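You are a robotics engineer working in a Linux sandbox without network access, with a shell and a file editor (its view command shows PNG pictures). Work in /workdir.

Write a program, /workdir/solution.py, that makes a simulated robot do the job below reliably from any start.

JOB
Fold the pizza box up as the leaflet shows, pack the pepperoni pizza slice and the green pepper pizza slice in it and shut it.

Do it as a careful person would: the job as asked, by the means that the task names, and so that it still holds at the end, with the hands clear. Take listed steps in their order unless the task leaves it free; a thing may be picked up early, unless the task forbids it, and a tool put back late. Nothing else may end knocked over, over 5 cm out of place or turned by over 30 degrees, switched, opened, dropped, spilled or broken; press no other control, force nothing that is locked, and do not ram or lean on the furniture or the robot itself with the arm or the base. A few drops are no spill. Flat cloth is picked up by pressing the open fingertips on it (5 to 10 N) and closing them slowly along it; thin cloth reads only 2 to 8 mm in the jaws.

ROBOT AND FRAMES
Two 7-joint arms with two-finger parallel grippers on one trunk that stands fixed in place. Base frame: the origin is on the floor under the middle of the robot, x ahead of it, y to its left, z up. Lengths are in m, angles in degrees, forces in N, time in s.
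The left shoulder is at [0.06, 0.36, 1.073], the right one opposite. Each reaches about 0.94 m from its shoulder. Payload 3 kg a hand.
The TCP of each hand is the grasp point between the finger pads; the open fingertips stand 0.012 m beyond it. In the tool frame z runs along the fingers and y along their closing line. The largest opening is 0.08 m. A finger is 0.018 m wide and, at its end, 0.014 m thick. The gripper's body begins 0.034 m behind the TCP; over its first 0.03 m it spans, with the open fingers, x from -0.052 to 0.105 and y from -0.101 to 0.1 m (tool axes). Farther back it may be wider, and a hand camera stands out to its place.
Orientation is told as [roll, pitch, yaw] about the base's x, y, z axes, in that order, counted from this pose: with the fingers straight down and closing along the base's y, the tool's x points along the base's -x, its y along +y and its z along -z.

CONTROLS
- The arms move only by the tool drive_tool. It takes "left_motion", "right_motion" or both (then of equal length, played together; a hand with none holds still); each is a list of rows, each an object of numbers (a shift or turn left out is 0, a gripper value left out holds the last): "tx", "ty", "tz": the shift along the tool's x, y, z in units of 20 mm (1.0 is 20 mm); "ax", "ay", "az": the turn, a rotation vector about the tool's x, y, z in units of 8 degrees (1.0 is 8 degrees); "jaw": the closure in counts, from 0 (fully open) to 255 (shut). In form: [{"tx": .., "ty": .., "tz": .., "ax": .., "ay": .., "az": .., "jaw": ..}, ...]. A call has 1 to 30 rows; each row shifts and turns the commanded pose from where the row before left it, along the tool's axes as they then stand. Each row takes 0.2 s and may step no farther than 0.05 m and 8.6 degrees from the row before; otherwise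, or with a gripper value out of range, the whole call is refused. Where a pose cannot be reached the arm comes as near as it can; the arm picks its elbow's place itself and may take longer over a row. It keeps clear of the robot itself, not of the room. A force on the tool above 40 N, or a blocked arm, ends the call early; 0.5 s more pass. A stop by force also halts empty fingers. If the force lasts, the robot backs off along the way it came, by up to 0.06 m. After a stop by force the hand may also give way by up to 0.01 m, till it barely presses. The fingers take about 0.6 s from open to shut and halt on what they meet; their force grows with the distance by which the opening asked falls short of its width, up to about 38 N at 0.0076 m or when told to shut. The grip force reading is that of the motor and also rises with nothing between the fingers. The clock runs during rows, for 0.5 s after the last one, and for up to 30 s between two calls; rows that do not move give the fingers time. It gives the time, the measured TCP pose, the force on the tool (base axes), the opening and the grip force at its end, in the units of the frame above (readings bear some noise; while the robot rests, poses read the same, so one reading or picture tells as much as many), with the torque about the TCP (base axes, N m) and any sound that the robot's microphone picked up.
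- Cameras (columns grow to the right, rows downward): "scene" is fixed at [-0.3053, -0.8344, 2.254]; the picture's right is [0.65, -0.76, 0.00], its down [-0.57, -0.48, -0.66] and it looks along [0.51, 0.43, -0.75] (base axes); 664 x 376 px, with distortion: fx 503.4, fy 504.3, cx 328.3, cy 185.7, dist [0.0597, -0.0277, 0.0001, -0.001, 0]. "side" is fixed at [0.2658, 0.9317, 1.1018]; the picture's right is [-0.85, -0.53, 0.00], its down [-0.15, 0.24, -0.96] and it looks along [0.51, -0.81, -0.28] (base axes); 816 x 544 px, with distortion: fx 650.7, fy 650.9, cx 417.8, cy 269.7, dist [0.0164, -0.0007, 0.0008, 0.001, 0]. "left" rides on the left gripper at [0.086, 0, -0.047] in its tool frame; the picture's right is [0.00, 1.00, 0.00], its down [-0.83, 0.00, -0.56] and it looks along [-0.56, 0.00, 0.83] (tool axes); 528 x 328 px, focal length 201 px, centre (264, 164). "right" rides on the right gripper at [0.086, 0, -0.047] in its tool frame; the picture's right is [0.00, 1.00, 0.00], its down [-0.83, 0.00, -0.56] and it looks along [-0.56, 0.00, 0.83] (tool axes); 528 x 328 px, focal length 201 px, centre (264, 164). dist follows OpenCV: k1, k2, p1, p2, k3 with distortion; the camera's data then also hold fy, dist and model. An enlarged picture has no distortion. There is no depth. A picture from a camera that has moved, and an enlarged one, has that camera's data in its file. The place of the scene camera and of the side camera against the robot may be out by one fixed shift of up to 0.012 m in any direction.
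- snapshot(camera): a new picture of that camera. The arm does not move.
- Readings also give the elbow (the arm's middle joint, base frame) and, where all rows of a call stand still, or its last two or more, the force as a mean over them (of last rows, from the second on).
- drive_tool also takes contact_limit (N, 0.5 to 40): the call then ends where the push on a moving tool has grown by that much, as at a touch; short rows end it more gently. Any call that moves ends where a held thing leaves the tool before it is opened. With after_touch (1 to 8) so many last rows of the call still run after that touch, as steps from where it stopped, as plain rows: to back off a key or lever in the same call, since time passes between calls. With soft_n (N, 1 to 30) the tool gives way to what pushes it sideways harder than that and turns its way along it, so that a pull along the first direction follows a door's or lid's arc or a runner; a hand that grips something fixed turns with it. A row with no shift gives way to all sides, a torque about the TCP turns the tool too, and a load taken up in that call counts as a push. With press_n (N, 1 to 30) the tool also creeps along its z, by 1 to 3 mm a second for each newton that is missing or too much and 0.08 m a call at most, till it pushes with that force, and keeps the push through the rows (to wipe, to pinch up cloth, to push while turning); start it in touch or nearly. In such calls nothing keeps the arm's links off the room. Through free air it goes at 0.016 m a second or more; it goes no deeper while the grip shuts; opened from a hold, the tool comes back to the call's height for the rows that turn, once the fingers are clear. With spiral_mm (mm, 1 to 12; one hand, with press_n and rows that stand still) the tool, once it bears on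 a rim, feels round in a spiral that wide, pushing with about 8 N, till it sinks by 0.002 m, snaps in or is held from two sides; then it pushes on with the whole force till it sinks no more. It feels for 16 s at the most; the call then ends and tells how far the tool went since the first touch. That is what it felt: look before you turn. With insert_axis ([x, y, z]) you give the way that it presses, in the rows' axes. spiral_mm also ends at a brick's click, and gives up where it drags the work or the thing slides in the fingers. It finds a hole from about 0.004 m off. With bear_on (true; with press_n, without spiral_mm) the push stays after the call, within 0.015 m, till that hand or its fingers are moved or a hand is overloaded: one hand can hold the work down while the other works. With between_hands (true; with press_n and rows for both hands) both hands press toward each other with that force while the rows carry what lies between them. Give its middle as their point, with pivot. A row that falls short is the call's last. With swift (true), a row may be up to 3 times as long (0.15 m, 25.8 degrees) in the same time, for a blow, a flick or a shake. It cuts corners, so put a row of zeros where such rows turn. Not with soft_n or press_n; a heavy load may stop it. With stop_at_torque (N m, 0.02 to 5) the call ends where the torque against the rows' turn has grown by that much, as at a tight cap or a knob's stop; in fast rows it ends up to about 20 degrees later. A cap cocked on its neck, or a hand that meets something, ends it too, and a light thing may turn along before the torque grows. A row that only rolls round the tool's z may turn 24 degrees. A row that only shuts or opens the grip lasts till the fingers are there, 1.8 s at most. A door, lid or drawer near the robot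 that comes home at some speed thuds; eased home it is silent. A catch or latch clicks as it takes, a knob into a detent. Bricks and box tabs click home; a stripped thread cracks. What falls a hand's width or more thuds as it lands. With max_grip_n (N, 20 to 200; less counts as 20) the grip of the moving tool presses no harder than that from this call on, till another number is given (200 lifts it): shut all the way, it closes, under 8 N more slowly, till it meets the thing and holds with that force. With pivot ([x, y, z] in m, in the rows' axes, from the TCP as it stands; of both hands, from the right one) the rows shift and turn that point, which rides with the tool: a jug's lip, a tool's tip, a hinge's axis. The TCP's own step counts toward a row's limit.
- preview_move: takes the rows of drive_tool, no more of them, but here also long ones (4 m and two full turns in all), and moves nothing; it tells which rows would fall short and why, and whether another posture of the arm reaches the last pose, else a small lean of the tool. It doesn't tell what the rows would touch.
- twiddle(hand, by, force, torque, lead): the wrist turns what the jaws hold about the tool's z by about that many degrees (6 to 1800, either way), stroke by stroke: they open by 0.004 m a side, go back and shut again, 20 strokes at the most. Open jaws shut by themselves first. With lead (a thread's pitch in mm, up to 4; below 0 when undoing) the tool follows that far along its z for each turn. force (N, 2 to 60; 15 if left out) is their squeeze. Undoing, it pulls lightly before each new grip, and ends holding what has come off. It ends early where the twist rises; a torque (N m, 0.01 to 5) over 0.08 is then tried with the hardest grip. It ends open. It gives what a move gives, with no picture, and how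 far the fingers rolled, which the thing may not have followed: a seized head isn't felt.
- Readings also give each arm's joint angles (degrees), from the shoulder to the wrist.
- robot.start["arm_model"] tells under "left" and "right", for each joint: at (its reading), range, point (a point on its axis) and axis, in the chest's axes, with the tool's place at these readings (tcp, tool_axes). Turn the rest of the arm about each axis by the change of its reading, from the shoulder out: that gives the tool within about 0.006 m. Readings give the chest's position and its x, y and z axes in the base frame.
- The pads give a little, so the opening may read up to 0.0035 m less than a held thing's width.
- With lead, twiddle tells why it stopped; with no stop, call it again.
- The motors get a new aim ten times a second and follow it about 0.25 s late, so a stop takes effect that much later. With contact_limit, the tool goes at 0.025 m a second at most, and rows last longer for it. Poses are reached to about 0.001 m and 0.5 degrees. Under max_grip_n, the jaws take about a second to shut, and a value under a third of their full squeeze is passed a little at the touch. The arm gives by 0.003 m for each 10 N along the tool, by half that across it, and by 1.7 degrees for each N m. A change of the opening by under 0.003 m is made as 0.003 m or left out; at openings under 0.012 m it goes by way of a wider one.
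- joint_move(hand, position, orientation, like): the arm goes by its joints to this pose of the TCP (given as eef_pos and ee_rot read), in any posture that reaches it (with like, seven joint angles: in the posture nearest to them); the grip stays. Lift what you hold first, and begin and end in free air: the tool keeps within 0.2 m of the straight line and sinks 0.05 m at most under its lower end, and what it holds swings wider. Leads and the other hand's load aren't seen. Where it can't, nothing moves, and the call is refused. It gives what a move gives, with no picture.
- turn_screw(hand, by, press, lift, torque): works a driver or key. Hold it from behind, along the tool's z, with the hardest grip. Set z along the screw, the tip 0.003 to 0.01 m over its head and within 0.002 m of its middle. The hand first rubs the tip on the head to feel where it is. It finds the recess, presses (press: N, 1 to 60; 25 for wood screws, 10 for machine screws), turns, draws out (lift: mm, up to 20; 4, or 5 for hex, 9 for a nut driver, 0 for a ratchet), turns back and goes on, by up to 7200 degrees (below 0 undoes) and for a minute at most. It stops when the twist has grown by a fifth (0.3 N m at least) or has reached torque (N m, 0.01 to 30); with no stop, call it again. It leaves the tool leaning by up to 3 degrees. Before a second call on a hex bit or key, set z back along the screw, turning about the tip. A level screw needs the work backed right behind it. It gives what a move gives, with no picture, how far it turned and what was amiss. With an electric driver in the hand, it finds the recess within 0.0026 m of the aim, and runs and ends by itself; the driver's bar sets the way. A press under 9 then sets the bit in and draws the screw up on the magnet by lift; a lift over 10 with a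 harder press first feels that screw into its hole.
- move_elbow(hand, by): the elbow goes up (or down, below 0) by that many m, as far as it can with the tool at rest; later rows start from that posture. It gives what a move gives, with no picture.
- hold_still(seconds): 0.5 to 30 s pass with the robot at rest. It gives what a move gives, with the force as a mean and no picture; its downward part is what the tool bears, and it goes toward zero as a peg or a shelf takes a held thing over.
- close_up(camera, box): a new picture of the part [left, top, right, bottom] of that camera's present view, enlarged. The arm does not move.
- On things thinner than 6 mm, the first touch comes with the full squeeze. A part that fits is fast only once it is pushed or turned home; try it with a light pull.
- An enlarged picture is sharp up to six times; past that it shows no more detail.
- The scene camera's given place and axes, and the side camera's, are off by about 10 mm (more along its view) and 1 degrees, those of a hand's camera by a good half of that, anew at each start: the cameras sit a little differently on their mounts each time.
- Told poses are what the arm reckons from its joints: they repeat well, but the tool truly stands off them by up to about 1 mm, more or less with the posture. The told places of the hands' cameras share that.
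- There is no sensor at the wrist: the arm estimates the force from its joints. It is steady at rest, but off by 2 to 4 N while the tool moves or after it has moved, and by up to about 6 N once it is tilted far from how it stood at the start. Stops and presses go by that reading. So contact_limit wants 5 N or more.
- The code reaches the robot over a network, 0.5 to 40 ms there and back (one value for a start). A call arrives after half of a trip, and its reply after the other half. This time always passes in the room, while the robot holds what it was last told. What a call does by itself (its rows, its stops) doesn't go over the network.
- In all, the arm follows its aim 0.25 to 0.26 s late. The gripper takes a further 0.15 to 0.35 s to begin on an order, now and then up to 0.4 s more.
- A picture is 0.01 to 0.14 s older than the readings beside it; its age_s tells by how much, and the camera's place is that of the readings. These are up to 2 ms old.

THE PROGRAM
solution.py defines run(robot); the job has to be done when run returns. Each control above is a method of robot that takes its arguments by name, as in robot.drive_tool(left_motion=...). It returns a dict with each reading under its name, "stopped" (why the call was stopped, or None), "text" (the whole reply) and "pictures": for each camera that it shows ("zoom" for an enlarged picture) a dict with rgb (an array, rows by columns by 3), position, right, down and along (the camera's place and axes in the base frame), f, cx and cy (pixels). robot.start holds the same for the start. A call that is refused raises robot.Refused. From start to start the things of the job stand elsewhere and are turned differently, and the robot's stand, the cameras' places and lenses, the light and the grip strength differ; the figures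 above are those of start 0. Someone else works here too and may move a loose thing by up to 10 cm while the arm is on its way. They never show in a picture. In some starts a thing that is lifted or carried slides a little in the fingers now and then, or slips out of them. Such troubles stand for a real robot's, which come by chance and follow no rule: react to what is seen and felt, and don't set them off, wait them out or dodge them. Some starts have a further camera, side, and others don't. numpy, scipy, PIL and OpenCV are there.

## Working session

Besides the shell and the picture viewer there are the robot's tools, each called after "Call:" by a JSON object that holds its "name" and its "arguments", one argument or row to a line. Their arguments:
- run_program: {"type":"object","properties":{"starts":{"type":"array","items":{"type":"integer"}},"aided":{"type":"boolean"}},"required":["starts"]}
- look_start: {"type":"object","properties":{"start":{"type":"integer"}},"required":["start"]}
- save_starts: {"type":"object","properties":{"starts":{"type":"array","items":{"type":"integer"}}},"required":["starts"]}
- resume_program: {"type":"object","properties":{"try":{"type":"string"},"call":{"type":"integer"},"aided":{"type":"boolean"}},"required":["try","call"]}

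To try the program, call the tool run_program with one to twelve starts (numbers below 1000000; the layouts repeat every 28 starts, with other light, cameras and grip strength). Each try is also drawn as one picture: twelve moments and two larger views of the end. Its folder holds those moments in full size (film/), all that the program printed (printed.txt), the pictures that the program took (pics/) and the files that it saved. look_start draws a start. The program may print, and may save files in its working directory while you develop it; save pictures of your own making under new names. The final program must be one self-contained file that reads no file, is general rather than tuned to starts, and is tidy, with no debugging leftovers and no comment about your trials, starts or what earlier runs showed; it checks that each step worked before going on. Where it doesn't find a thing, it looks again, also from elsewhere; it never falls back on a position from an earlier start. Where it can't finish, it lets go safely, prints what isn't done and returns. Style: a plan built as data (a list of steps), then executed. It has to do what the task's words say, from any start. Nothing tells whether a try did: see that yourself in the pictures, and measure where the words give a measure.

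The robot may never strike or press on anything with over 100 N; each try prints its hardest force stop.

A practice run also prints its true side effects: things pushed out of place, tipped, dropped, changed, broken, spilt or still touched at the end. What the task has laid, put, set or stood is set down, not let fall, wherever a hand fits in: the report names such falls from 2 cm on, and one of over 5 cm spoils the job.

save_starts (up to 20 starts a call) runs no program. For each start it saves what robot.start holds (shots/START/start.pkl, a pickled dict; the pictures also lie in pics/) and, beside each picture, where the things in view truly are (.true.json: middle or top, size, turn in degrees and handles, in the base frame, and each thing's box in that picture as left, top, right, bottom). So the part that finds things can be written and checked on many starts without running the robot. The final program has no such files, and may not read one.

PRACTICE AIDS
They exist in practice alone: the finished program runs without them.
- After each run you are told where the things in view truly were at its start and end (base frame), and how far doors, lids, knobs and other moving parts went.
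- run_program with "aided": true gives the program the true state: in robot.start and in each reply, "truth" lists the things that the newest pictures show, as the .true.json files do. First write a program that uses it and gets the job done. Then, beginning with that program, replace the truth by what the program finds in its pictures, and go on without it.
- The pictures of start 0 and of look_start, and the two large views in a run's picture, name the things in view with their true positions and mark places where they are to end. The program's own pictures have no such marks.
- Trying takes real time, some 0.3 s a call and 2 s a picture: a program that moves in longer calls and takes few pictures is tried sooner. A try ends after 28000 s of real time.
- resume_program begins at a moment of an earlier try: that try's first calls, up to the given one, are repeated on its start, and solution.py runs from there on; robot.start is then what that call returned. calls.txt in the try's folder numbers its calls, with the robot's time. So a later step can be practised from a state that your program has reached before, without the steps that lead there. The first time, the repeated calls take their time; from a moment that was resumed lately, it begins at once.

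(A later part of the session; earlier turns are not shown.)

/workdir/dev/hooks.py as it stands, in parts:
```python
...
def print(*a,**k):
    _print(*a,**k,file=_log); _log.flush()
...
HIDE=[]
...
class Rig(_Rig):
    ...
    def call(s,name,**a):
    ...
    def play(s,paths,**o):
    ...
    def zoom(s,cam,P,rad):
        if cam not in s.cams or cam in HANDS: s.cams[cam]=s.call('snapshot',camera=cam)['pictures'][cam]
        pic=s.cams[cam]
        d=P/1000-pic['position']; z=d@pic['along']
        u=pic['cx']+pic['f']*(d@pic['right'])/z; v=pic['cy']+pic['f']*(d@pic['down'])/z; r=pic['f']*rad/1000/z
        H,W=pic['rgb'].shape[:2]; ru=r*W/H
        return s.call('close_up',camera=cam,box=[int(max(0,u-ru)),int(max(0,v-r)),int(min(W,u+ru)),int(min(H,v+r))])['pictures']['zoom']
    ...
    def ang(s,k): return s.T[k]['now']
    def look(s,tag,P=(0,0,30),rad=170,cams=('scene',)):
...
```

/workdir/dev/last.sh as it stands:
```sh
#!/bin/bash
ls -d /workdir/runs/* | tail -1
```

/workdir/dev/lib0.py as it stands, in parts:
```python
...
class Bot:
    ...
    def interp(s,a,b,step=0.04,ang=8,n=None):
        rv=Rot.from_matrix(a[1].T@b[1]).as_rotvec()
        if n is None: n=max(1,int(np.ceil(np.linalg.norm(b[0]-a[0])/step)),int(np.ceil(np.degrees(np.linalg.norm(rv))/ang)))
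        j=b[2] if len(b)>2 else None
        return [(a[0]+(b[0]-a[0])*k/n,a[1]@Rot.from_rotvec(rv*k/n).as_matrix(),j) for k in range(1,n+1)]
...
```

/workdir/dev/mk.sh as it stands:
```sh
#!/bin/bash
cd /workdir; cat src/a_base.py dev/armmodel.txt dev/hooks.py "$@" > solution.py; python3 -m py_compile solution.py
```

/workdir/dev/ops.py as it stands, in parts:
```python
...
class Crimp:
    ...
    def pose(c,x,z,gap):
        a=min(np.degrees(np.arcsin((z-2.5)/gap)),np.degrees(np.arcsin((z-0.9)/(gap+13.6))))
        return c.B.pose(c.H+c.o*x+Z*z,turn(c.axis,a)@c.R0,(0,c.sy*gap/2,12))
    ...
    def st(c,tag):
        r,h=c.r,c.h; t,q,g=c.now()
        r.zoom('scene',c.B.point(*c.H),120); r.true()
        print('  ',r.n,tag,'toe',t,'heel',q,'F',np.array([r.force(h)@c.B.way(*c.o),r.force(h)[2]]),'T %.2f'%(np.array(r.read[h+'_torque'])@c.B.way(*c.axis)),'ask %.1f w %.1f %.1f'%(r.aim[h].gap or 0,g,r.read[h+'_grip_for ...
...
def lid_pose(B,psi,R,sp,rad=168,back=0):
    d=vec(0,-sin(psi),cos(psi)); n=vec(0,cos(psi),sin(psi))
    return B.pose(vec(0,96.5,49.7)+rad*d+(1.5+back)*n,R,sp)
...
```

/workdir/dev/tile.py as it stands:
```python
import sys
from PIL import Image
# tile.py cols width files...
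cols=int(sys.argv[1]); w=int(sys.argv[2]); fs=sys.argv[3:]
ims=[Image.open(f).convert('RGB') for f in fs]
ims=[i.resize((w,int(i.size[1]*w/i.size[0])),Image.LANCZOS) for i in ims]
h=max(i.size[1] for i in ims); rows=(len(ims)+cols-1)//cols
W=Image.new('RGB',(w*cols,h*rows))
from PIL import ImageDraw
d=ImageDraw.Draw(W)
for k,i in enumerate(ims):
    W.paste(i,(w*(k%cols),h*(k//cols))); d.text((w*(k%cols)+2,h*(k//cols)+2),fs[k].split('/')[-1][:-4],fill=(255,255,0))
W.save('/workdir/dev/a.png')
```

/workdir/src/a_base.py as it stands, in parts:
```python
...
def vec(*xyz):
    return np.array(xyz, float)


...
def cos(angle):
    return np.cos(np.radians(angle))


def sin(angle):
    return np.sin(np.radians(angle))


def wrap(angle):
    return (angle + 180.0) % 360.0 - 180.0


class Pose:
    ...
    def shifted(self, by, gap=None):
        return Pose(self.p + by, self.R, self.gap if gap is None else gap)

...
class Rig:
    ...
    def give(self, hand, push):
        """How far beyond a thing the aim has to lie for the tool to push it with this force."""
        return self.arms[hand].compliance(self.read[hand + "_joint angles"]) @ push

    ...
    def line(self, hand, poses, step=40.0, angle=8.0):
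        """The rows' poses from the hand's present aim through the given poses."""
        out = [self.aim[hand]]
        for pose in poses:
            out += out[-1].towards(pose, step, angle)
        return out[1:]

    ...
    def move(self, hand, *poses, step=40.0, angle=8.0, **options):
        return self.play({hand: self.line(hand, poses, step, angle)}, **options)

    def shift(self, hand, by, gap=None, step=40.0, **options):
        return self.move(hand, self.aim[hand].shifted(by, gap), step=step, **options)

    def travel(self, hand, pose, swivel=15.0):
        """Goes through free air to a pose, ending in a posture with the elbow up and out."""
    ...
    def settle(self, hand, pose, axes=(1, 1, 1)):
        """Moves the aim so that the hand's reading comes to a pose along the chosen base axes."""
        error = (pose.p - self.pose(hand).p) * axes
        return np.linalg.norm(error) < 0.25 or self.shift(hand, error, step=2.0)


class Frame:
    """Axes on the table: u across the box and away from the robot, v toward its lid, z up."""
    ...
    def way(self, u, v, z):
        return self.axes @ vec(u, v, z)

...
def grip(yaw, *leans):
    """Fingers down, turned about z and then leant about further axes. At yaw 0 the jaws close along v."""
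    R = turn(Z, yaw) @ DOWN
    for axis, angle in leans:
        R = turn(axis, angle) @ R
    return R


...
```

```bash
cd /workdir; d=$(dev/last.sh); cat $d/log.txt | cut -c1-220; python3 dev/tile.py 3 500 $d/v*.png; tail -1 $d/calls.txt
```

```text
LOOK 2 s [639.8  86.2] -3.0 t 0 0.741 Lbear=85 Llidwing=78 Lside=90 lidflap=98 Rbear=86 Rlidwing=90 Rside=89
  11 ask 64.0 r tip [ 0.  -0.   3.8] err [ 0.   0.  -0.6] F [-2.5  0.   0. ] w 64.4 0.1 cl (545, 538)
  13 ask 60.0 r tip [ 0.  -0.   3.8] err [ 0.   0.  -0.6] F [-2.5  0.  -0.1] w 60.1 0.1 cl (545, 538)
  15 ask 56.5 r tip [ 0.  -0.   3.8] err [ 0.   0.  -0.6] F [-2.7  0.1  0. ] w 56.2 0.1 cl (545, 538)
  17 ask 53.0 r tip [ 0. -0.  4.] err [ 0.   0.  -0.4] F [-2.6 -0.2  0.7] w 52.3 2.4 cl (544, 537)
{'name': 'pepperoni pizza slice', 'centre': [0.618, -0.292, 0.79], 'size': [0.054, 0.13, 0.018], 'yaw': -115.0, 'tilt': 0, 'foot_top_z': [0.781, 0.799], 'n': 19}
  20 up r tip [-0.2  0.4 33.5] err [-0.2  0.5 -0.9] F [-2.9 -0.9 -1.3] w 52.3 2.9 cl (537, 537)
  24 down r tip [  0.5 -30.    8.5] err [ 0.5 -0.   1.2] F [0.8 0.2 4.4] w 52.3 3.2 cl (232, 196)
LOOK 27 packed [637.6  84.4] -2.7 t 0 0.741 Lbear=85 Llidwing=78 Lside=90 lidflap=98 Rbear=86 Rlidwing=90 Rside=89
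{'name': 'pepperoni pizza slice', 'centre': [0.638, 0.056, 0.752], 'size': [0.054, 0.13, 0.018], 'yaw': -93.0, 'tilt': 0, 'foot_top_z': [0.743, 0.761], 'n': 27}
  34 ask 64.0 r tip [0.3 0.3 3.5] err [ 0.2 -0.4 -0.5] F [-1.6  0.5 -0.1] w 64.0 0.0 cl (590, 605)
  36 ask 59.0 r tip [0.2 0.3 3.5] err [ 0.2 -0.5 -0.5] F [-1.6  0.4  0. ] w 59.3 0.0 cl (590, 605)
  38 ask 55.0 r tip [0.2 0.3 3.5] err [ 0.2 -0.5 -0.5] F [-1.6  0.5 -0.1] w 55.0 0.1 cl (590, 605)
  40 ask 51.0 r tip [0.2 0.3 3.8] err [ 0.1 -0.4 -0.2] F [-1.6  0.4  0.7] w 51.1 2.9 cl (590, 605)
STOP 41 stopped in row 1 (right hand): the held thing left the tool; the commanded pose is now the measured one
{'name': 'green pepper pizza slice', 'centre': [0.759, -0.367, 0.765], 'size': [0.054, 0.13, 0.018], 'yaw': -120.0, 'tilt': 0, 'foot_top_z': [0.756, 0.774], 'n': 42}
  43 up r tip [0.2 0.3 7.8] err [ 0.1  0.  -0.4] F [-2.4 -0.3  0. ] w 51.5 4.2 cl (590, 605)
STOP 44 stopped in row 2 (right hand): the held thing left the tool; the commanded pose is now the measured one
STOP 45 stopped in row 7 (right hand): the held thing left the tool; the commanded pose is now the measured one
STOP 46 stopped in row 30 (right hand): the force on the tool passed its limit at 44 N (the readings are from after the stop); the commanded pose is now the measured one
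STOP 47 stopped in row 13 (right hand): the force on the tool passed its limit at 43 N (the readings are from after the stop); the commanded pose is now the measured one
  47 down r tip [17.2 32.4 45.9] err [0. 0. 0.] F [1.  2.5 1.2] w 51.1 0.0 cl (190, 141)
LOOK 50 packed [594.4 253.2] 3.2 t 0 0.741 Lbear=85 Llidwing=78 Lside=90 lidflap=97 Rbear=85 Rlidwing=90 Rside=89
{'name': 'green pepper pizza slice', 'centre': [0.661, 0.034, 0.749], 'size': [0.054, 0.13, 0.018], 'yaw': -97.0, 'tilt': 0, 'foot_top_z': [0.74, 0.758], 'n': 50}
LOOK 54 end [594.4 253.2] 3.2 t 0 0.741 Lbear=85 Llidwing=78 Lside=90 lidflap=97 Rbear=85 Rlidwing=90 Rside=89
429 581.2 s snapshot
```

```bash
cd /workdir; cat >> dev/ops.py <<'EOF'
def carry(r,h,pose,step,angle=6):
    for k in range(6):
        if r.move(h,pose,step=step,angle=angle): return
        r.st(h,'stopped')
        if 'held thing' not in r.read['stopped']: break
    raise SystemExit
def pack(r,B,F,name,v,ask):
    r.zoom('scene',vec(700,-300,760),200); t=r.T[name]
    S=Frame((*(1000*np.array(t['centre'][:2])),752),t['yaw']); yaw=min((-90,90),key=lambda y:abs(wrap(S.yaw+y-40)))
    R=grip(yaw); r.travel(F,S.pose((0,0,70),R,gap=76)); r.move(F,S.pose((0,0,4),R),step=15); r.settle(F,S.pose((0,0,4),R))
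    for g in ask:
        r.shift(F,0*Z,g); r.call('hold_still',seconds=0.6); r.st(F,'ask %.1f'%g,S)
    carry(r,F,S.pose((0,0,30),R),5); r.st(F,'up',S)
    carry(r,F,S.pose((0,0,100),R),15)
    R=grip(0 if abs(wrap(S.yaw+yaw))<90 else 180)
    carry(r,F,B.pose((0,v,100),R),25); carry(r,F,B.pose((0,v,14),R),12); carry(r,F,B.pose((0,v,7.6),R),3); r.st(F,'down')
    r.shift(F,0*Z,59); r.shift(F,Z*90,step=20); r.look('packed'); print(r.T[name])
def swing_lid(r,B,K,s=1,top=45,at=240):
    def P(t,gap=None):
        d=vec(0,cos(t),sin(t)); n=vec(0,-sin(t),cos(t))
        return B.pose(vec(s*87,96.5,1.5)+(at-96.5)*d+16*n,grip(-90,(U,t-20)),gap=gap)
    r.travel(K,P(0,36).shifted(Z*60)); r.move(K,P(0),step=15); r.move(K,P(0,0)); r.call('hold_still',seconds=1); r.st(K,'pinch')
    r.play({K:[P(t) for t in np.arange(3,top+1,3)]}); r.call('hold_still',seconds=4); r.look('swung',(0,150,60),200)
    r.play({K:[P(t) for t in np.linspace(top,top*0.45,5)]}); r.shift(K,0*Z,30); r.shift(K,-r.aim[K].R[:,2]*50); r.look('rest',(0,150,60),200)
def push_lid(r,B,K,t0,top=92):
    R=grip(-90,(U,-25)); sp=vec(-9,0,12); L=232.7
    def at(t,out=0):
        low=np.interp(t,(20,50,90),(20,22,12)); lean=np.interp(t,(20,60,90),(28,15,0))
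        return B.pose((0,96.5+L*cos(t)+1.5*sin(t)-low*np.tan(np.radians(lean))+out,1.5+L*sin(t)-low),grip(-90,(U,-lean)),sp)
    p=at(t0,14); p.gap=50; r.travel(K,p.shifted(B.way(0,40,70))); r.move(K,p,step=15)
    r.play({K:r.line(K,[at(t) for t in np.arange(t0,top+1,3)],15)}); r.st(K,'lid up'); r.look('up',(0,120,90),220)
EOF
cat > dev/e18.py <<'EOF'
HIDE[:]=["front ear","front wall","inner","top"]
def run(robot):
    r=Rig(robot); r.B=Frame((640,86,740),-3); B=r.look('s'); K,F='left','right'
    pack(r,r.B,F,'green pepper pizza slice',45,(64,59,55,49))
    B=r.B; R=grip(90,(U,15))
    r.travel(F,B.pose((-91,-30,110),R,gap=30)); r.move(F,B.pose((-91.5,-30,28),R),step=15)
    r.shift(F,0*Z,0); r.call('hold_still',seconds=1); r.shift(F,r.give(F,-8*Z),step=2); r.st(F,'press')
    swing_lid(r,r.look('held'),K)
    push_lid(r,r.B,K,r.ang('back wall')+r.ang('lid')*0.8); r.call('hold_still',seconds=8)
    r.move(F,r.pose(F)); r.shift(F,0*Z,30); r.shift(F,Z*50); r.shift(F,B.way(0,-150,50))
    B=r.look('free',(0,30,90),200,('side',))
    R=grip(-90); sp=vec(-9,0,12)
    rad=lambda p: np.interp(p,(0,45,90),(170,150,165))
    for a,b in((3,20),(20,35),(35,45),(45,55),(55,65),(65,72),(72,78),(78,84),(84,90)):
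        ok=r.move(K,*[lid_pose(B,p,R,sp,rad(p)) for p in np.linspace(a,b,6)],step=8); r.st(K,b); B=r.look('c%d'%b,(0,30,60),170,('side',))
        if not ok: break
    r.call('hold_still',seconds=10); r.look('held',(0,30,60),170,('side','scene'))
    for k in range(3):
        r.shift(K,Z*12,step=3); r.look('free',(0,30,60),170,('side',))
    r.shift(K,B.way(0,50,130)); r.call('hold_still',seconds=5);r.look('free',(0,30,60),170,('side','scene'))
EOF
dev/mk.sh dev/ops.py dev/e18.py
```

```text
(no output)
```

Call:
{"name": "resume_program", "arguments": {
  "try": "runs/047_start1",
  "call": 402,
  "aided": true
}}

```text
start 1: the program ran to its end; ended at 645 s after 60 calls; force stops 0; side effects: pizza box lid is still touched; pizza box flap is still touched; pizza box left dust is still touched; picture: runs/048_start1/film.png
truly, at the start (base frame, m): pizza box middle [0.642, 0.087, 0.741], turned -3.0 degrees; pepperoni pizza slice middle [0.618, -0.292, 0.761], turned -115.0 degrees; pizza box inside top [0.642, 0.088, 0.743], turned -3.0 degrees; green pepper pizza slice middle [0.759, -0.367, 0.761], turned -120.0 degrees; pizza box left back ear middle [0.532, 0.212, 0.741], turned to 0.0 degrees (shut 90.0, open 0.0); pizza box back wall middle [0.648, 0.207, 0.741], turned to -0.0 degrees (shut 90.0, open 0.0); pizza box left side middle [0.526, 0.092, 0.741], turned to 0.0 degrees (shut 90.0, open 0.0); pizza box left lid wing middle [0.548, 0.331, 0.741], turned to 0.0 degrees (shut 90.0, open 0.0); pizza box lid middle [0.653, 0.323, 0.741], turned to 0.0 degrees (shut 90.0, open 0.0); pizza box right back ear middle [0.763, 0.201, 0.741], turned to 0.0 degrees (shut 90.0, open 0.0); pizza box right side middle [0.757,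 0.081, 0.741], turned to 0.0 degrees (shut 90.0, open 0.0); pizza box left front ear middle [0.521, -0.03, 0.741], turned to -0.0 degrees (shut 90.0, open 0.0); serving board middle [0.688, -0.329, 0.746], turned -118.0 degrees; pizza box front wall middle [0.636, -0.034, 0.741], turned to -0.0 degrees (shut 90.0, open 0.0); pizza box wall top middle [0.635, -0.061, 0.741], turned to -0.0 degrees (shut 90.0, open 0.0); pizza box right lid wing middle [0.759, 0.321, 0.741], turned to 0.0 degrees (shut 90.0, open 0.0)
truly, at the end (base frame, m): pizza box middle [0.632, -0.102, 0.741], turned -5.0 degrees; pepperoni pizza slice middle [0.631, -0.131, 0.752], turned -95.0 degrees; pizza box inside top [0.632, -0.1, 0.743], turned -5.0 degrees; green pepper pizza slice middle [0.761, -0.363, 0.761], turned -120.0 degrees; pizza box lid middle [0.639, -0.024, 0.879], turned to 10.6 degrees (shut 90.0, open 0.0); pizza box lid flap middle [0.637, -0.052, 0.952], turned to 136.2 degrees (shut 90.0, open 0.0); pizza box left lid wing middle [0.544, -0.033, 0.879], turned to 68.8 degrees (shut 90.0, open 0.0); pizza box right lid wing middle [0.724, -0.051, 0.879], turned to 89.6 degrees (shut 90.0, open 0.0); pizza box left side middle [0.541, -0.093, 0.766], turned to 89.8 degrees (shut 90.0, open 0.0); pizza box back wall middle [0.641, -0.006, 0.766], turned to 90.5 degrees (shut 90.0, open 0.0); pizza box left back ear middle [0.576, -0.003, 0.766], turned to 90.0 degrees (shut 90.0, open 0.0); pizza box wall top middle [0.623, -0.195, 0.79], turned to 80.0 degrees (shut 90.0, open 0.0); pizza box right back ear middle [0.705, -0.015, 0.766], turned to 90.1 degrees (shut 90.0, open 0.0); pizza box inner wall middle [0.624, -0.191, 0.767], turned to 99.0 degrees (shut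 90.0, open 0.0); pizza box front wall middle [0.623, -0.198, 0.766], turned to 89.5 degrees (shut 90.0, open 0.0); pizza box right side middle [0.724, -0.11, 0.766], turned to 88.7 degrees (shut 90.0, open 0.0)
truly, parts that move: pizza box left back ear turns from 90 (shut) to 0 (open) degrees: 0 at the start, 0 to 90 on the way, 90 at the end; pizza box back wall turns from 90 (shut) to 0 (open) degrees: -0 at the start, -0 to 90.5 on the way, 90.5 at the end; pizza box left side turns from 90 (shut) to 0 (open) degrees: 0 at the start, 0 to 90.8 on the way, 89.8 at the end; pizza box left lid wing turns from 90 (shut) to 0 (open) degrees: 0 at the start, 0 to 77.7 on the way, 68.8 at the end; pizza box lid turns from 90 (shut) to 0 (open) degrees: 0 at the start, -1.8 to 11.2 on the way, 10.6 at the end; pizza box right back ear turns from 90 (shut) to 0 (open) degrees: 0 at the start, 0 to 90.1 on the way, 90.1 at the end; pizza box right side turns from 90 (shut) to 0 (open) degrees: 0 at the start, 0 to 88.7 on the way, 88.7 at the end; pizza box left front ear turns from 90 (shut) to 0 (open) degrees: -0 at the start, -0 to -0 on the way, -0 at the end
```

```bash
cd /workdir; d=$(dev/last.sh); cat $d/log.txt | cut -c1-200; python3 dev/tile.py 5 320 $d/v*.png; tail -1 $d/calls.txt
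```

```text
LOOK 2 s [637.6  84.4] -2.7 t 0 0.741 Lbear=85 Llidwing=78 Lside=90 lidflap=98 Rbear=86 Rlidwing=90 Rside=89
  9 ask 64.0 r tip [0.4 0.4 4. ] err [-0.4 -0.1 -0.3] F [-0.8  0.2 -1.1] w 64.0 0.1 cl (590, 605)
  11 ask 59.0 r tip [0.4 0.4 4. ] err [-0.4 -0.1 -0.3] F [-0.9  0.3 -1.1] w 59.3 0.2 cl (590, 605)
  13 ask 55.0 r tip [0.4 0.4 4. ] err [-0.4 -0.1 -0.3] F [-0.9  0.3 -1. ] w 55.4 0.1 cl (590, 605)
STOP 14 stopped in row 1 (right hand): the held thing left the tool; the commanded pose is now the measured one
  15 ask 49.0 r tip [0.6 0.1 4.4] err [ 0.  -0.1 -0.1] F [-0.4  0.9 -0.4] w 49.5 1.5 cl (590, 605)
  16 up r tip [-0.1  0.8 30.2] err [-0.1  0.8  0.2] F [-1.8 -0.7 -2.2] w 49.1 0.0 cl (590, 605)
  20 down r tip [ 0.2 44.6  7. ] err [ 0.2 -0.4 -0.6] F [1.  1.4 0.5] w 49.1 0.0 cl (162, 122)
LOOK 23 packed [637.6  84.4] -2.7 t 0 0.741 Lbear=85 Llidwing=78 Lside=90 lidflap=98 Rbear=86 Rlidwing=90 Rside=89
{'name': 'green pepper pizza slice', 'centre': [0.761, -0.363, 0.761], 'size': [0.054, 0.13, 0.018], 'yaw': -120.0, 'tilt': 0, 'foot_top_z': [0.752, 0.77], 'n': 23}
  29 press r tip [-91.9 -29.7  27.8] err [0.7 1.1 4.4] F [-0.8  1.5  8.3] w 2.7 20.9 cl (279, 272)
LOOK 30 held [638.2  84.4] -2.9 t 0 0.741 Lbear=85 Llidwing=78 Lside=90 lidflap=98 Rbear=86 Rlidwing=90 Rside=89
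  35 pinch l tip [ 87.  239.6  16.5] err [ 0.  -0.4 -1. ] F [-1.3  1.3 -0.5] w 2.7 21.4 cl (225, 222)
LOOK 38 swung [639.4  82.2] -3.8 t 2 0.744 bwall=38 Lbear=87 Llidwing=78 Lside=91 lid=7 lidflap=98 Rbear=86 Rlidwing=88 Rside=89
LOOK 42 rest [638.4  83.8] -3.2 t 0 0.741 bwall=11 Lbear=85 Llidwing=78 Lside=90 lid=-2 lidflap=98 Rbear=86 Rlidwing=90 Rside=89
  46 lid up l tip [ -0.1 105.7 222.7] err [-0.1 -0.2  0.5] F [0.3 0.4 0.5] w 49.9 0.1 cl (123, 109)
LOOK 47 up [638.6  83.2] -3.2 t 0 0.741 bwall=82 Lbear=89 Llidwing=78 Lside=90 lid=11 lidflap=97 Rbear=89 Rlidwing=90 Rside=89
LOOK 54 free [638.6  83.2] -3.2 t 0 0.741 bwall=84 Lbear=89 Llidwing=78 Lside=90 lid=8 lidflap=97 Rbear=89 Rlidwing=90 Rside=89
  55 20 l tip [ -0.1  52.1 201.4] err [-0.1  0.3 -0.2] F [-0.2  0.7  0.5] w 49.9 0.0 cl (146, 162)
LOOK 56 c20 [636.8  46.8] -3.0 t 0 0.741 bwall=90 Lbear=90 Llidwing=78 Lside=90 lid=8 lidflap=97 Rbear=90 Rlidwing=90 Rside=89
  57 35 l tip [ -0.5  18.3 177. ] err [-0.5  0.2 -0.1] F [0.3 0.4 0. ] w 49.9 0.0 cl (90, 96)
LOOK 58 c35 [633.2 -24.6] -3.4 t 0 0.742 bwall=90 Lbear=90 Llidwing=78 Lside=90 lid=8 lidflap=97 Rbear=90 Rlidwing=90 Rside=89
  59 45 l tip [  4.    7.1 163.1] err [4.2 6.7 6.3] F [ 2.6 14.7 11.1] w 49.5 0.0 cl (40, 22)
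LOOK 60 c45 [ 632.  -101.8] -5.3 t 0 0.741 bwall=90 Lbear=90 Llidwing=69 Lside=90 lid=11 lidflap=136 Rbear=90 Rlidwing=90 Rside=89
ABORT hands would meet 60 -32.027910259374984
462 644.6 s close_up
```

View /workdir/dev/a.png

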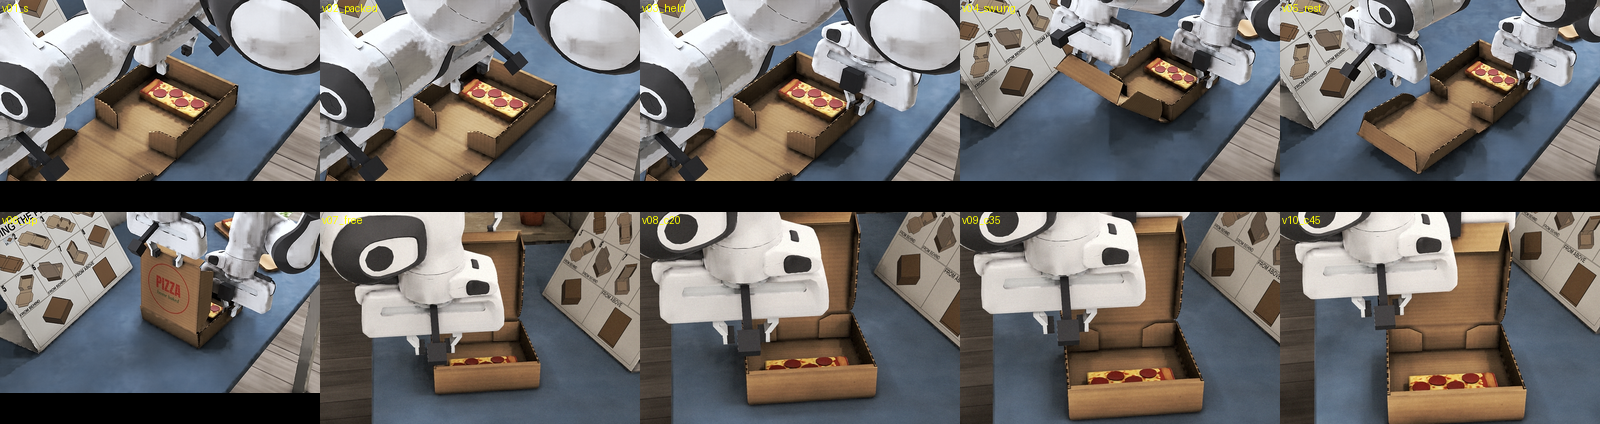

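```bash
cd /workdir && ls . dev src runs | head -150 && cat src/a_base.py
```

```text
.:
__pycache__
dev
pics
runs
shots
solution.py
src
start0

dev:
a.png
an11.py
an12.py
armmodel.txt
b.png
e1.py
e10.py
e11.py
e12.py
e13.py
e14.py
e15.py
e16.py
e17.py
e18.py
e2.py
e3.py
e4.py
e5.py
e6.py
e7.py
e8.py
e9.py
fitc.py
hooks.py
last.sh
lib0.py
lib1.py
mk.sh
offl.py
ops.py
rect.py
summ.py
t2.py
t3.py
t_ik.py
tile.py

runs:
003_start1
004_start1
005_start1
006_start1
007_start1
008_start1
009_start1
010_start1
011_start1
012_start1
013_start1
014_start1
015_start1
016_start1
017_start1
018_start1
019_start1
020_start1
021_start1
022_start1
023_start1
024_start1
025_start1
026_start1
027_start1
028_start1
029_start1
030_start1
031_start1
032_start1
033_start1
034_start1
035_start1
036_start1
037_start1
038_start1
039_start1
040_start1
041_start1
042_start1
043_start1
044_start1
045_start1
046_start1
047_start1
048_start1

src:
a_base.py
import cv2
import numpy as np
from scipy.optimize import least_squares
from scipy.spatial.transform import Rotation

# Lengths are in millimetres and angles in degrees, except in calls to the robot.
HANDS = ("left", "right")
U, V, Z = np.eye(3)
DOWN = np.diag([-1.0, 1.0, -1.0])


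class Trouble(Exception):
    """A step could not be done."""


def vec(*xyz):
    return np.array(xyz, float)


def turn(axis, angle):
    return Rotation.from_rotvec(np.asarray(axis, float) * np.radians(angle)).as_matrix()


def cos(angle):
    return np.cos(np.radians(angle))


def sin(angle):
    return np.sin(np.radians(angle))


def wrap(angle):
    return (angle + 180.0) % 360.0 - 180.0


class Pose:
    """A place and orientation of the TCP, and the opening of the jaws (None keeps it)."""

    def __init__(self, p, R, gap=None):
        self.p, self.R, self.gap = np.array(p, float), R, gap

    def shifted(self, by, gap=None):
        return Pose(self.p + by, self.R, self.gap if gap is None else gap)

    def towards(self, other, step, angle):
        """Poses in even steps along the straight way to another pose."""
        rv = Rotation.from_matrix(self.R.T @ other.R).as_rotvec()
        n = int(np.ceil(max(np.linalg.norm(other.p - self.p) / step, np.degrees(np.linalg.norm(rv)) / angle, 1)))
        return [Pose(self.p + (other.p - self.p) * k / n, self.R @ Rotation.from_rotvec(rv * k / n).as_matrix(), other.gap)
                for k in range(1, n + 1)]


class Arm:
    """Kinematics of one arm, used to choose postures with the elbow up and out."""

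    def __init__(self, model, chest, chest_axes, outward):
        A = np.array(chest_axes, float).T
        self.at = np.array(model["at"], float)
        self.range = np.array(model["range"], float)
        self.points = 1000 * (np.array(model["point"]) @ A.T + chest)
        self.axes = np.array(model["axis"]) @ A.T
        self.axes /= np.linalg.norm(self.axes, axis=1)[:, None]
        self.tcp = 1000 * (A @ model["tcp"] + chest)
        self.tool = Rotation.from_matrix(A @ np.array(model["tool_axes"]).T).as_matrix()
        self.outward = outward

    def forward(self, q):
        """The joints' points and axes, and the tool's place and orientation."""
        turns = Rotation.from_rotvec(self.axes * np.radians(q - self.at)[:, None]).as_matrix()
        R, t, points, axes = np.eye(3), np.zeros(3), [], []
        for step, point, axis in zip(turns, self.points, self.axes):
            points.append(R @ point + t)
            axes.append(R @ axis)
            R, t = R @ step, t + R @ (point - step @ point)
        return np.array(points), np.array(axes), R @ self.tcp + t, R @ self.tool

    def compliance(self, q):
        """How far the tool gives, in millimetres for each newton."""
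        points, axes, p, R = self.forward(np.array(q, float))
        J = np.cross(axes, (p - points) / 1000).T
        return J @ np.diag([0.45, 0.45, 0.58, 0.58, 1.0, 1.0, 1.0]) @ J.T + 0.2 * np.eye(3) + 0.12 * np.outer(R[:, 2], R[:, 2])

    def posture(self, pose, swivel=15.0):
        """Joint angles for a pose, and by how much they miss it."""
        def misfit(q):
            points, _, p, R = self.forward(q)
            reach, upper = points[4] - points[0], points[3] - points[0]
            side = np.cross(Z, reach) * self.outward
            side /= np.linalg.norm(side)
            up = np.cross(reach, side) * self.outward / np.linalg.norm(reach)
            swing = np.degrees(np.arctan2(upper @ side, upper @ up))
            twist = np.degrees(Rotation.from_matrix(R @ pose.R.T).as_rotvec())
            return np.r_[p - pose.p, 2 * twist, 0.02 * (swing - swivel), 0.002 * q[[0, 2, 4]]]

        low, high = self.range[:, 0] + 4, self.range[:, 1] - 4
        best = None
        for roll in (-45.0, -150.0, 60.0):
            fit = least_squares(misfit, vec(0, 15, 0, 110, 0, 55, roll), bounds=(low, high), x_scale=30.0, max_nfev=60)
            if best is None or fit.cost < best.cost:
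                best = fit
            if best.cost < 0.1:
                break
        return best.x, np.linalg.norm(best.fun[:6])


class Rig:
    """The two arms: keeps what they were told and what they last read."""

    def __init__(self, robot):
        self.robot = robot
        self.read = robot.start
        chest, axes = np.array(self.read["chest position"]), self.read["chest axes"]
        self.arms = {h: Arm(self.read["arm_model"][h], chest, axes, 1 if h == "left" else -1) for h in HANDS}
        self.aim = {h: self.pose(h) for h in HANDS}

    def call(self, name, **args):
        reply = getattr(self.robot, name)(**args)
        if "left_eef_pos" in reply:
            self.read = reply
        return reply

    def pose(self, hand):
        R = Rotation.from_euler("xyz", self.read[hand + "_ee_rot"], degrees=True).as_matrix() @ DOWN
        return Pose(1000 * np.array(self.read[hand + "_eef_pos"]), R)

    def force(self, hand):
        return np.array(self.read[hand + "_wrist_force"], float)

    def gap(self, hand):
        return 1000 * self.read[hand + "_grip_width"]

    def give(self, hand, push):
        """How far beyond a thing the aim has to lie for the tool to push it with this force."""
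        return self.arms[hand].compliance(self.read[hand + "_joint angles"]) @ push

    def rows(self, hand, poses):
        last, rows = self.aim[hand], []
        for pose in poses:
            shift = last.R.T @ (pose.p - last.p) / 20
            twist = np.degrees(Rotation.from_matrix(last.R.T @ pose.R).as_rotvec()) / 8
            row = {k: round(float(x), 5) for k, x in zip(("tx", "ty", "tz", "ax", "ay", "az"), (*shift, *twist))}
            if pose.gap is not None:
                row["jaw"] = float(np.clip(255 * (1 - pose.gap / 80), 0, 255))
            rows.append(row)
            last = pose
        return rows

    def line(self, hand, poses, step=40.0, angle=8.0):
        """The rows' poses from the hand's present aim through the given poses."""
        out = [self.aim[hand]]
        for pose in poses:
            out += out[-1].towards(pose, step, angle)
        return out[1:]

    def play(self, paths, **options):
        """Plays one path of poses for each given hand. False if it was cut short."""
        n = max(map(len, paths.values()))
        paths = {h: path + [path[-1]] * (n - len(path)) for h, path in paths.items()}
        for i in range(0, n, 30):
            parts = {h: path[i:i + 30] for h, path in paths.items()}
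            reply = self.call("drive_tool", **{h + "_motion": self.rows(h, part) for h, part in parts.items()}, **options)
            if reply["stopped"]:
                self.aim = {h: self.pose(h) for h in HANDS}
                return False
            if "out of reach" in reply["text"]:
                self.aim.update({h: self.pose(h) for h in paths})
                return False
            self.aim.update({h: part[-1] for h, part in parts.items()})
        return True

    def move(self, hand, *poses, step=40.0, angle=8.0, **options):
        return self.play({hand: self.line(hand, poses, step, angle)}, **options)

    def shift(self, hand, by, gap=None, step=40.0, **options):
        return self.move(hand, self.aim[hand].shifted(by, gap), step=step, **options)

    def travel(self, hand, pose, swivel=15.0):
        """Goes through free air to a pose, ending in a posture with the elbow up and out."""
        q, miss = self.arms[hand].posture(pose, swivel)
        angles = Rotation.from_matrix(pose.R @ DOWN).as_euler("xyz", degrees=True)
        try:
            self.call("joint_move", hand=hand, position=(pose.p / 1000).tolist(), orientation=angles.tolist(), like=q.tolist())
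        except self.robot.Refused:
            return self.move(hand, pose)
        self.aim[hand] = Pose(pose.p, pose.R)
        return pose.gap is None or self.move(hand, pose)

    def settle(self, hand, pose, axes=(1, 1, 1)):
        """Moves the aim so that the hand's reading comes to a pose along the chosen base axes."""
        error = (pose.p - self.pose(hand).p) * axes
        return np.linalg.norm(error) < 0.25 or self.shift(hand, error, step=2.0)


class Frame:
    """Axes on the table: u across the box and away from the robot, v toward its lid, z up."""

    def __init__(self, origin, yaw, mirror=1):
        self.origin, self.yaw, self.mirror = np.array(origin, float), yaw, mirror
        self.axes = turn(Z, yaw) @ np.diag([1.0, mirror, 1.0])

    def point(self, u, v, z):
        return self.origin + self.axes @ vec(u, v, z)

    def way(self, u, v, z):
        return self.axes @ vec(u, v, z)

    def local(self, p):
        return (np.asarray(p) - self.origin) @ self.axes

    def pose(self, at, R, spot=(0, 0, 12), gap=None):
        """The pose that brings a spot of the tool to a point, with the orientation R in these axes."""
        return Pose(self.point(*(vec(*at) - R @ vec(*spot))), self.axes @ R @ np.diag([1.0, self.mirror, 1.0]), gap)


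def grip(yaw, *leans):
    """Fingers down, turned about z and then leant about further axes. At yaw 0 the jaws close along v."""
    R = turn(Z, yaw) @ DOWN
    for axis, angle in leans:
        R = turn(axis, angle) @ R
    return R


def lowest(R, gap):
    """The middle of the fingertips' lowest corner, edge or face, in tool axes."""
    corners = np.array([(x, y, 12) for x in (-9, 9) for y in (-gap / 2 - 14, gap / 2 + 14)], float)
    height = corners @ R[2]
    return corners[height < height.min() + 0.05].mean(axis=0)
```

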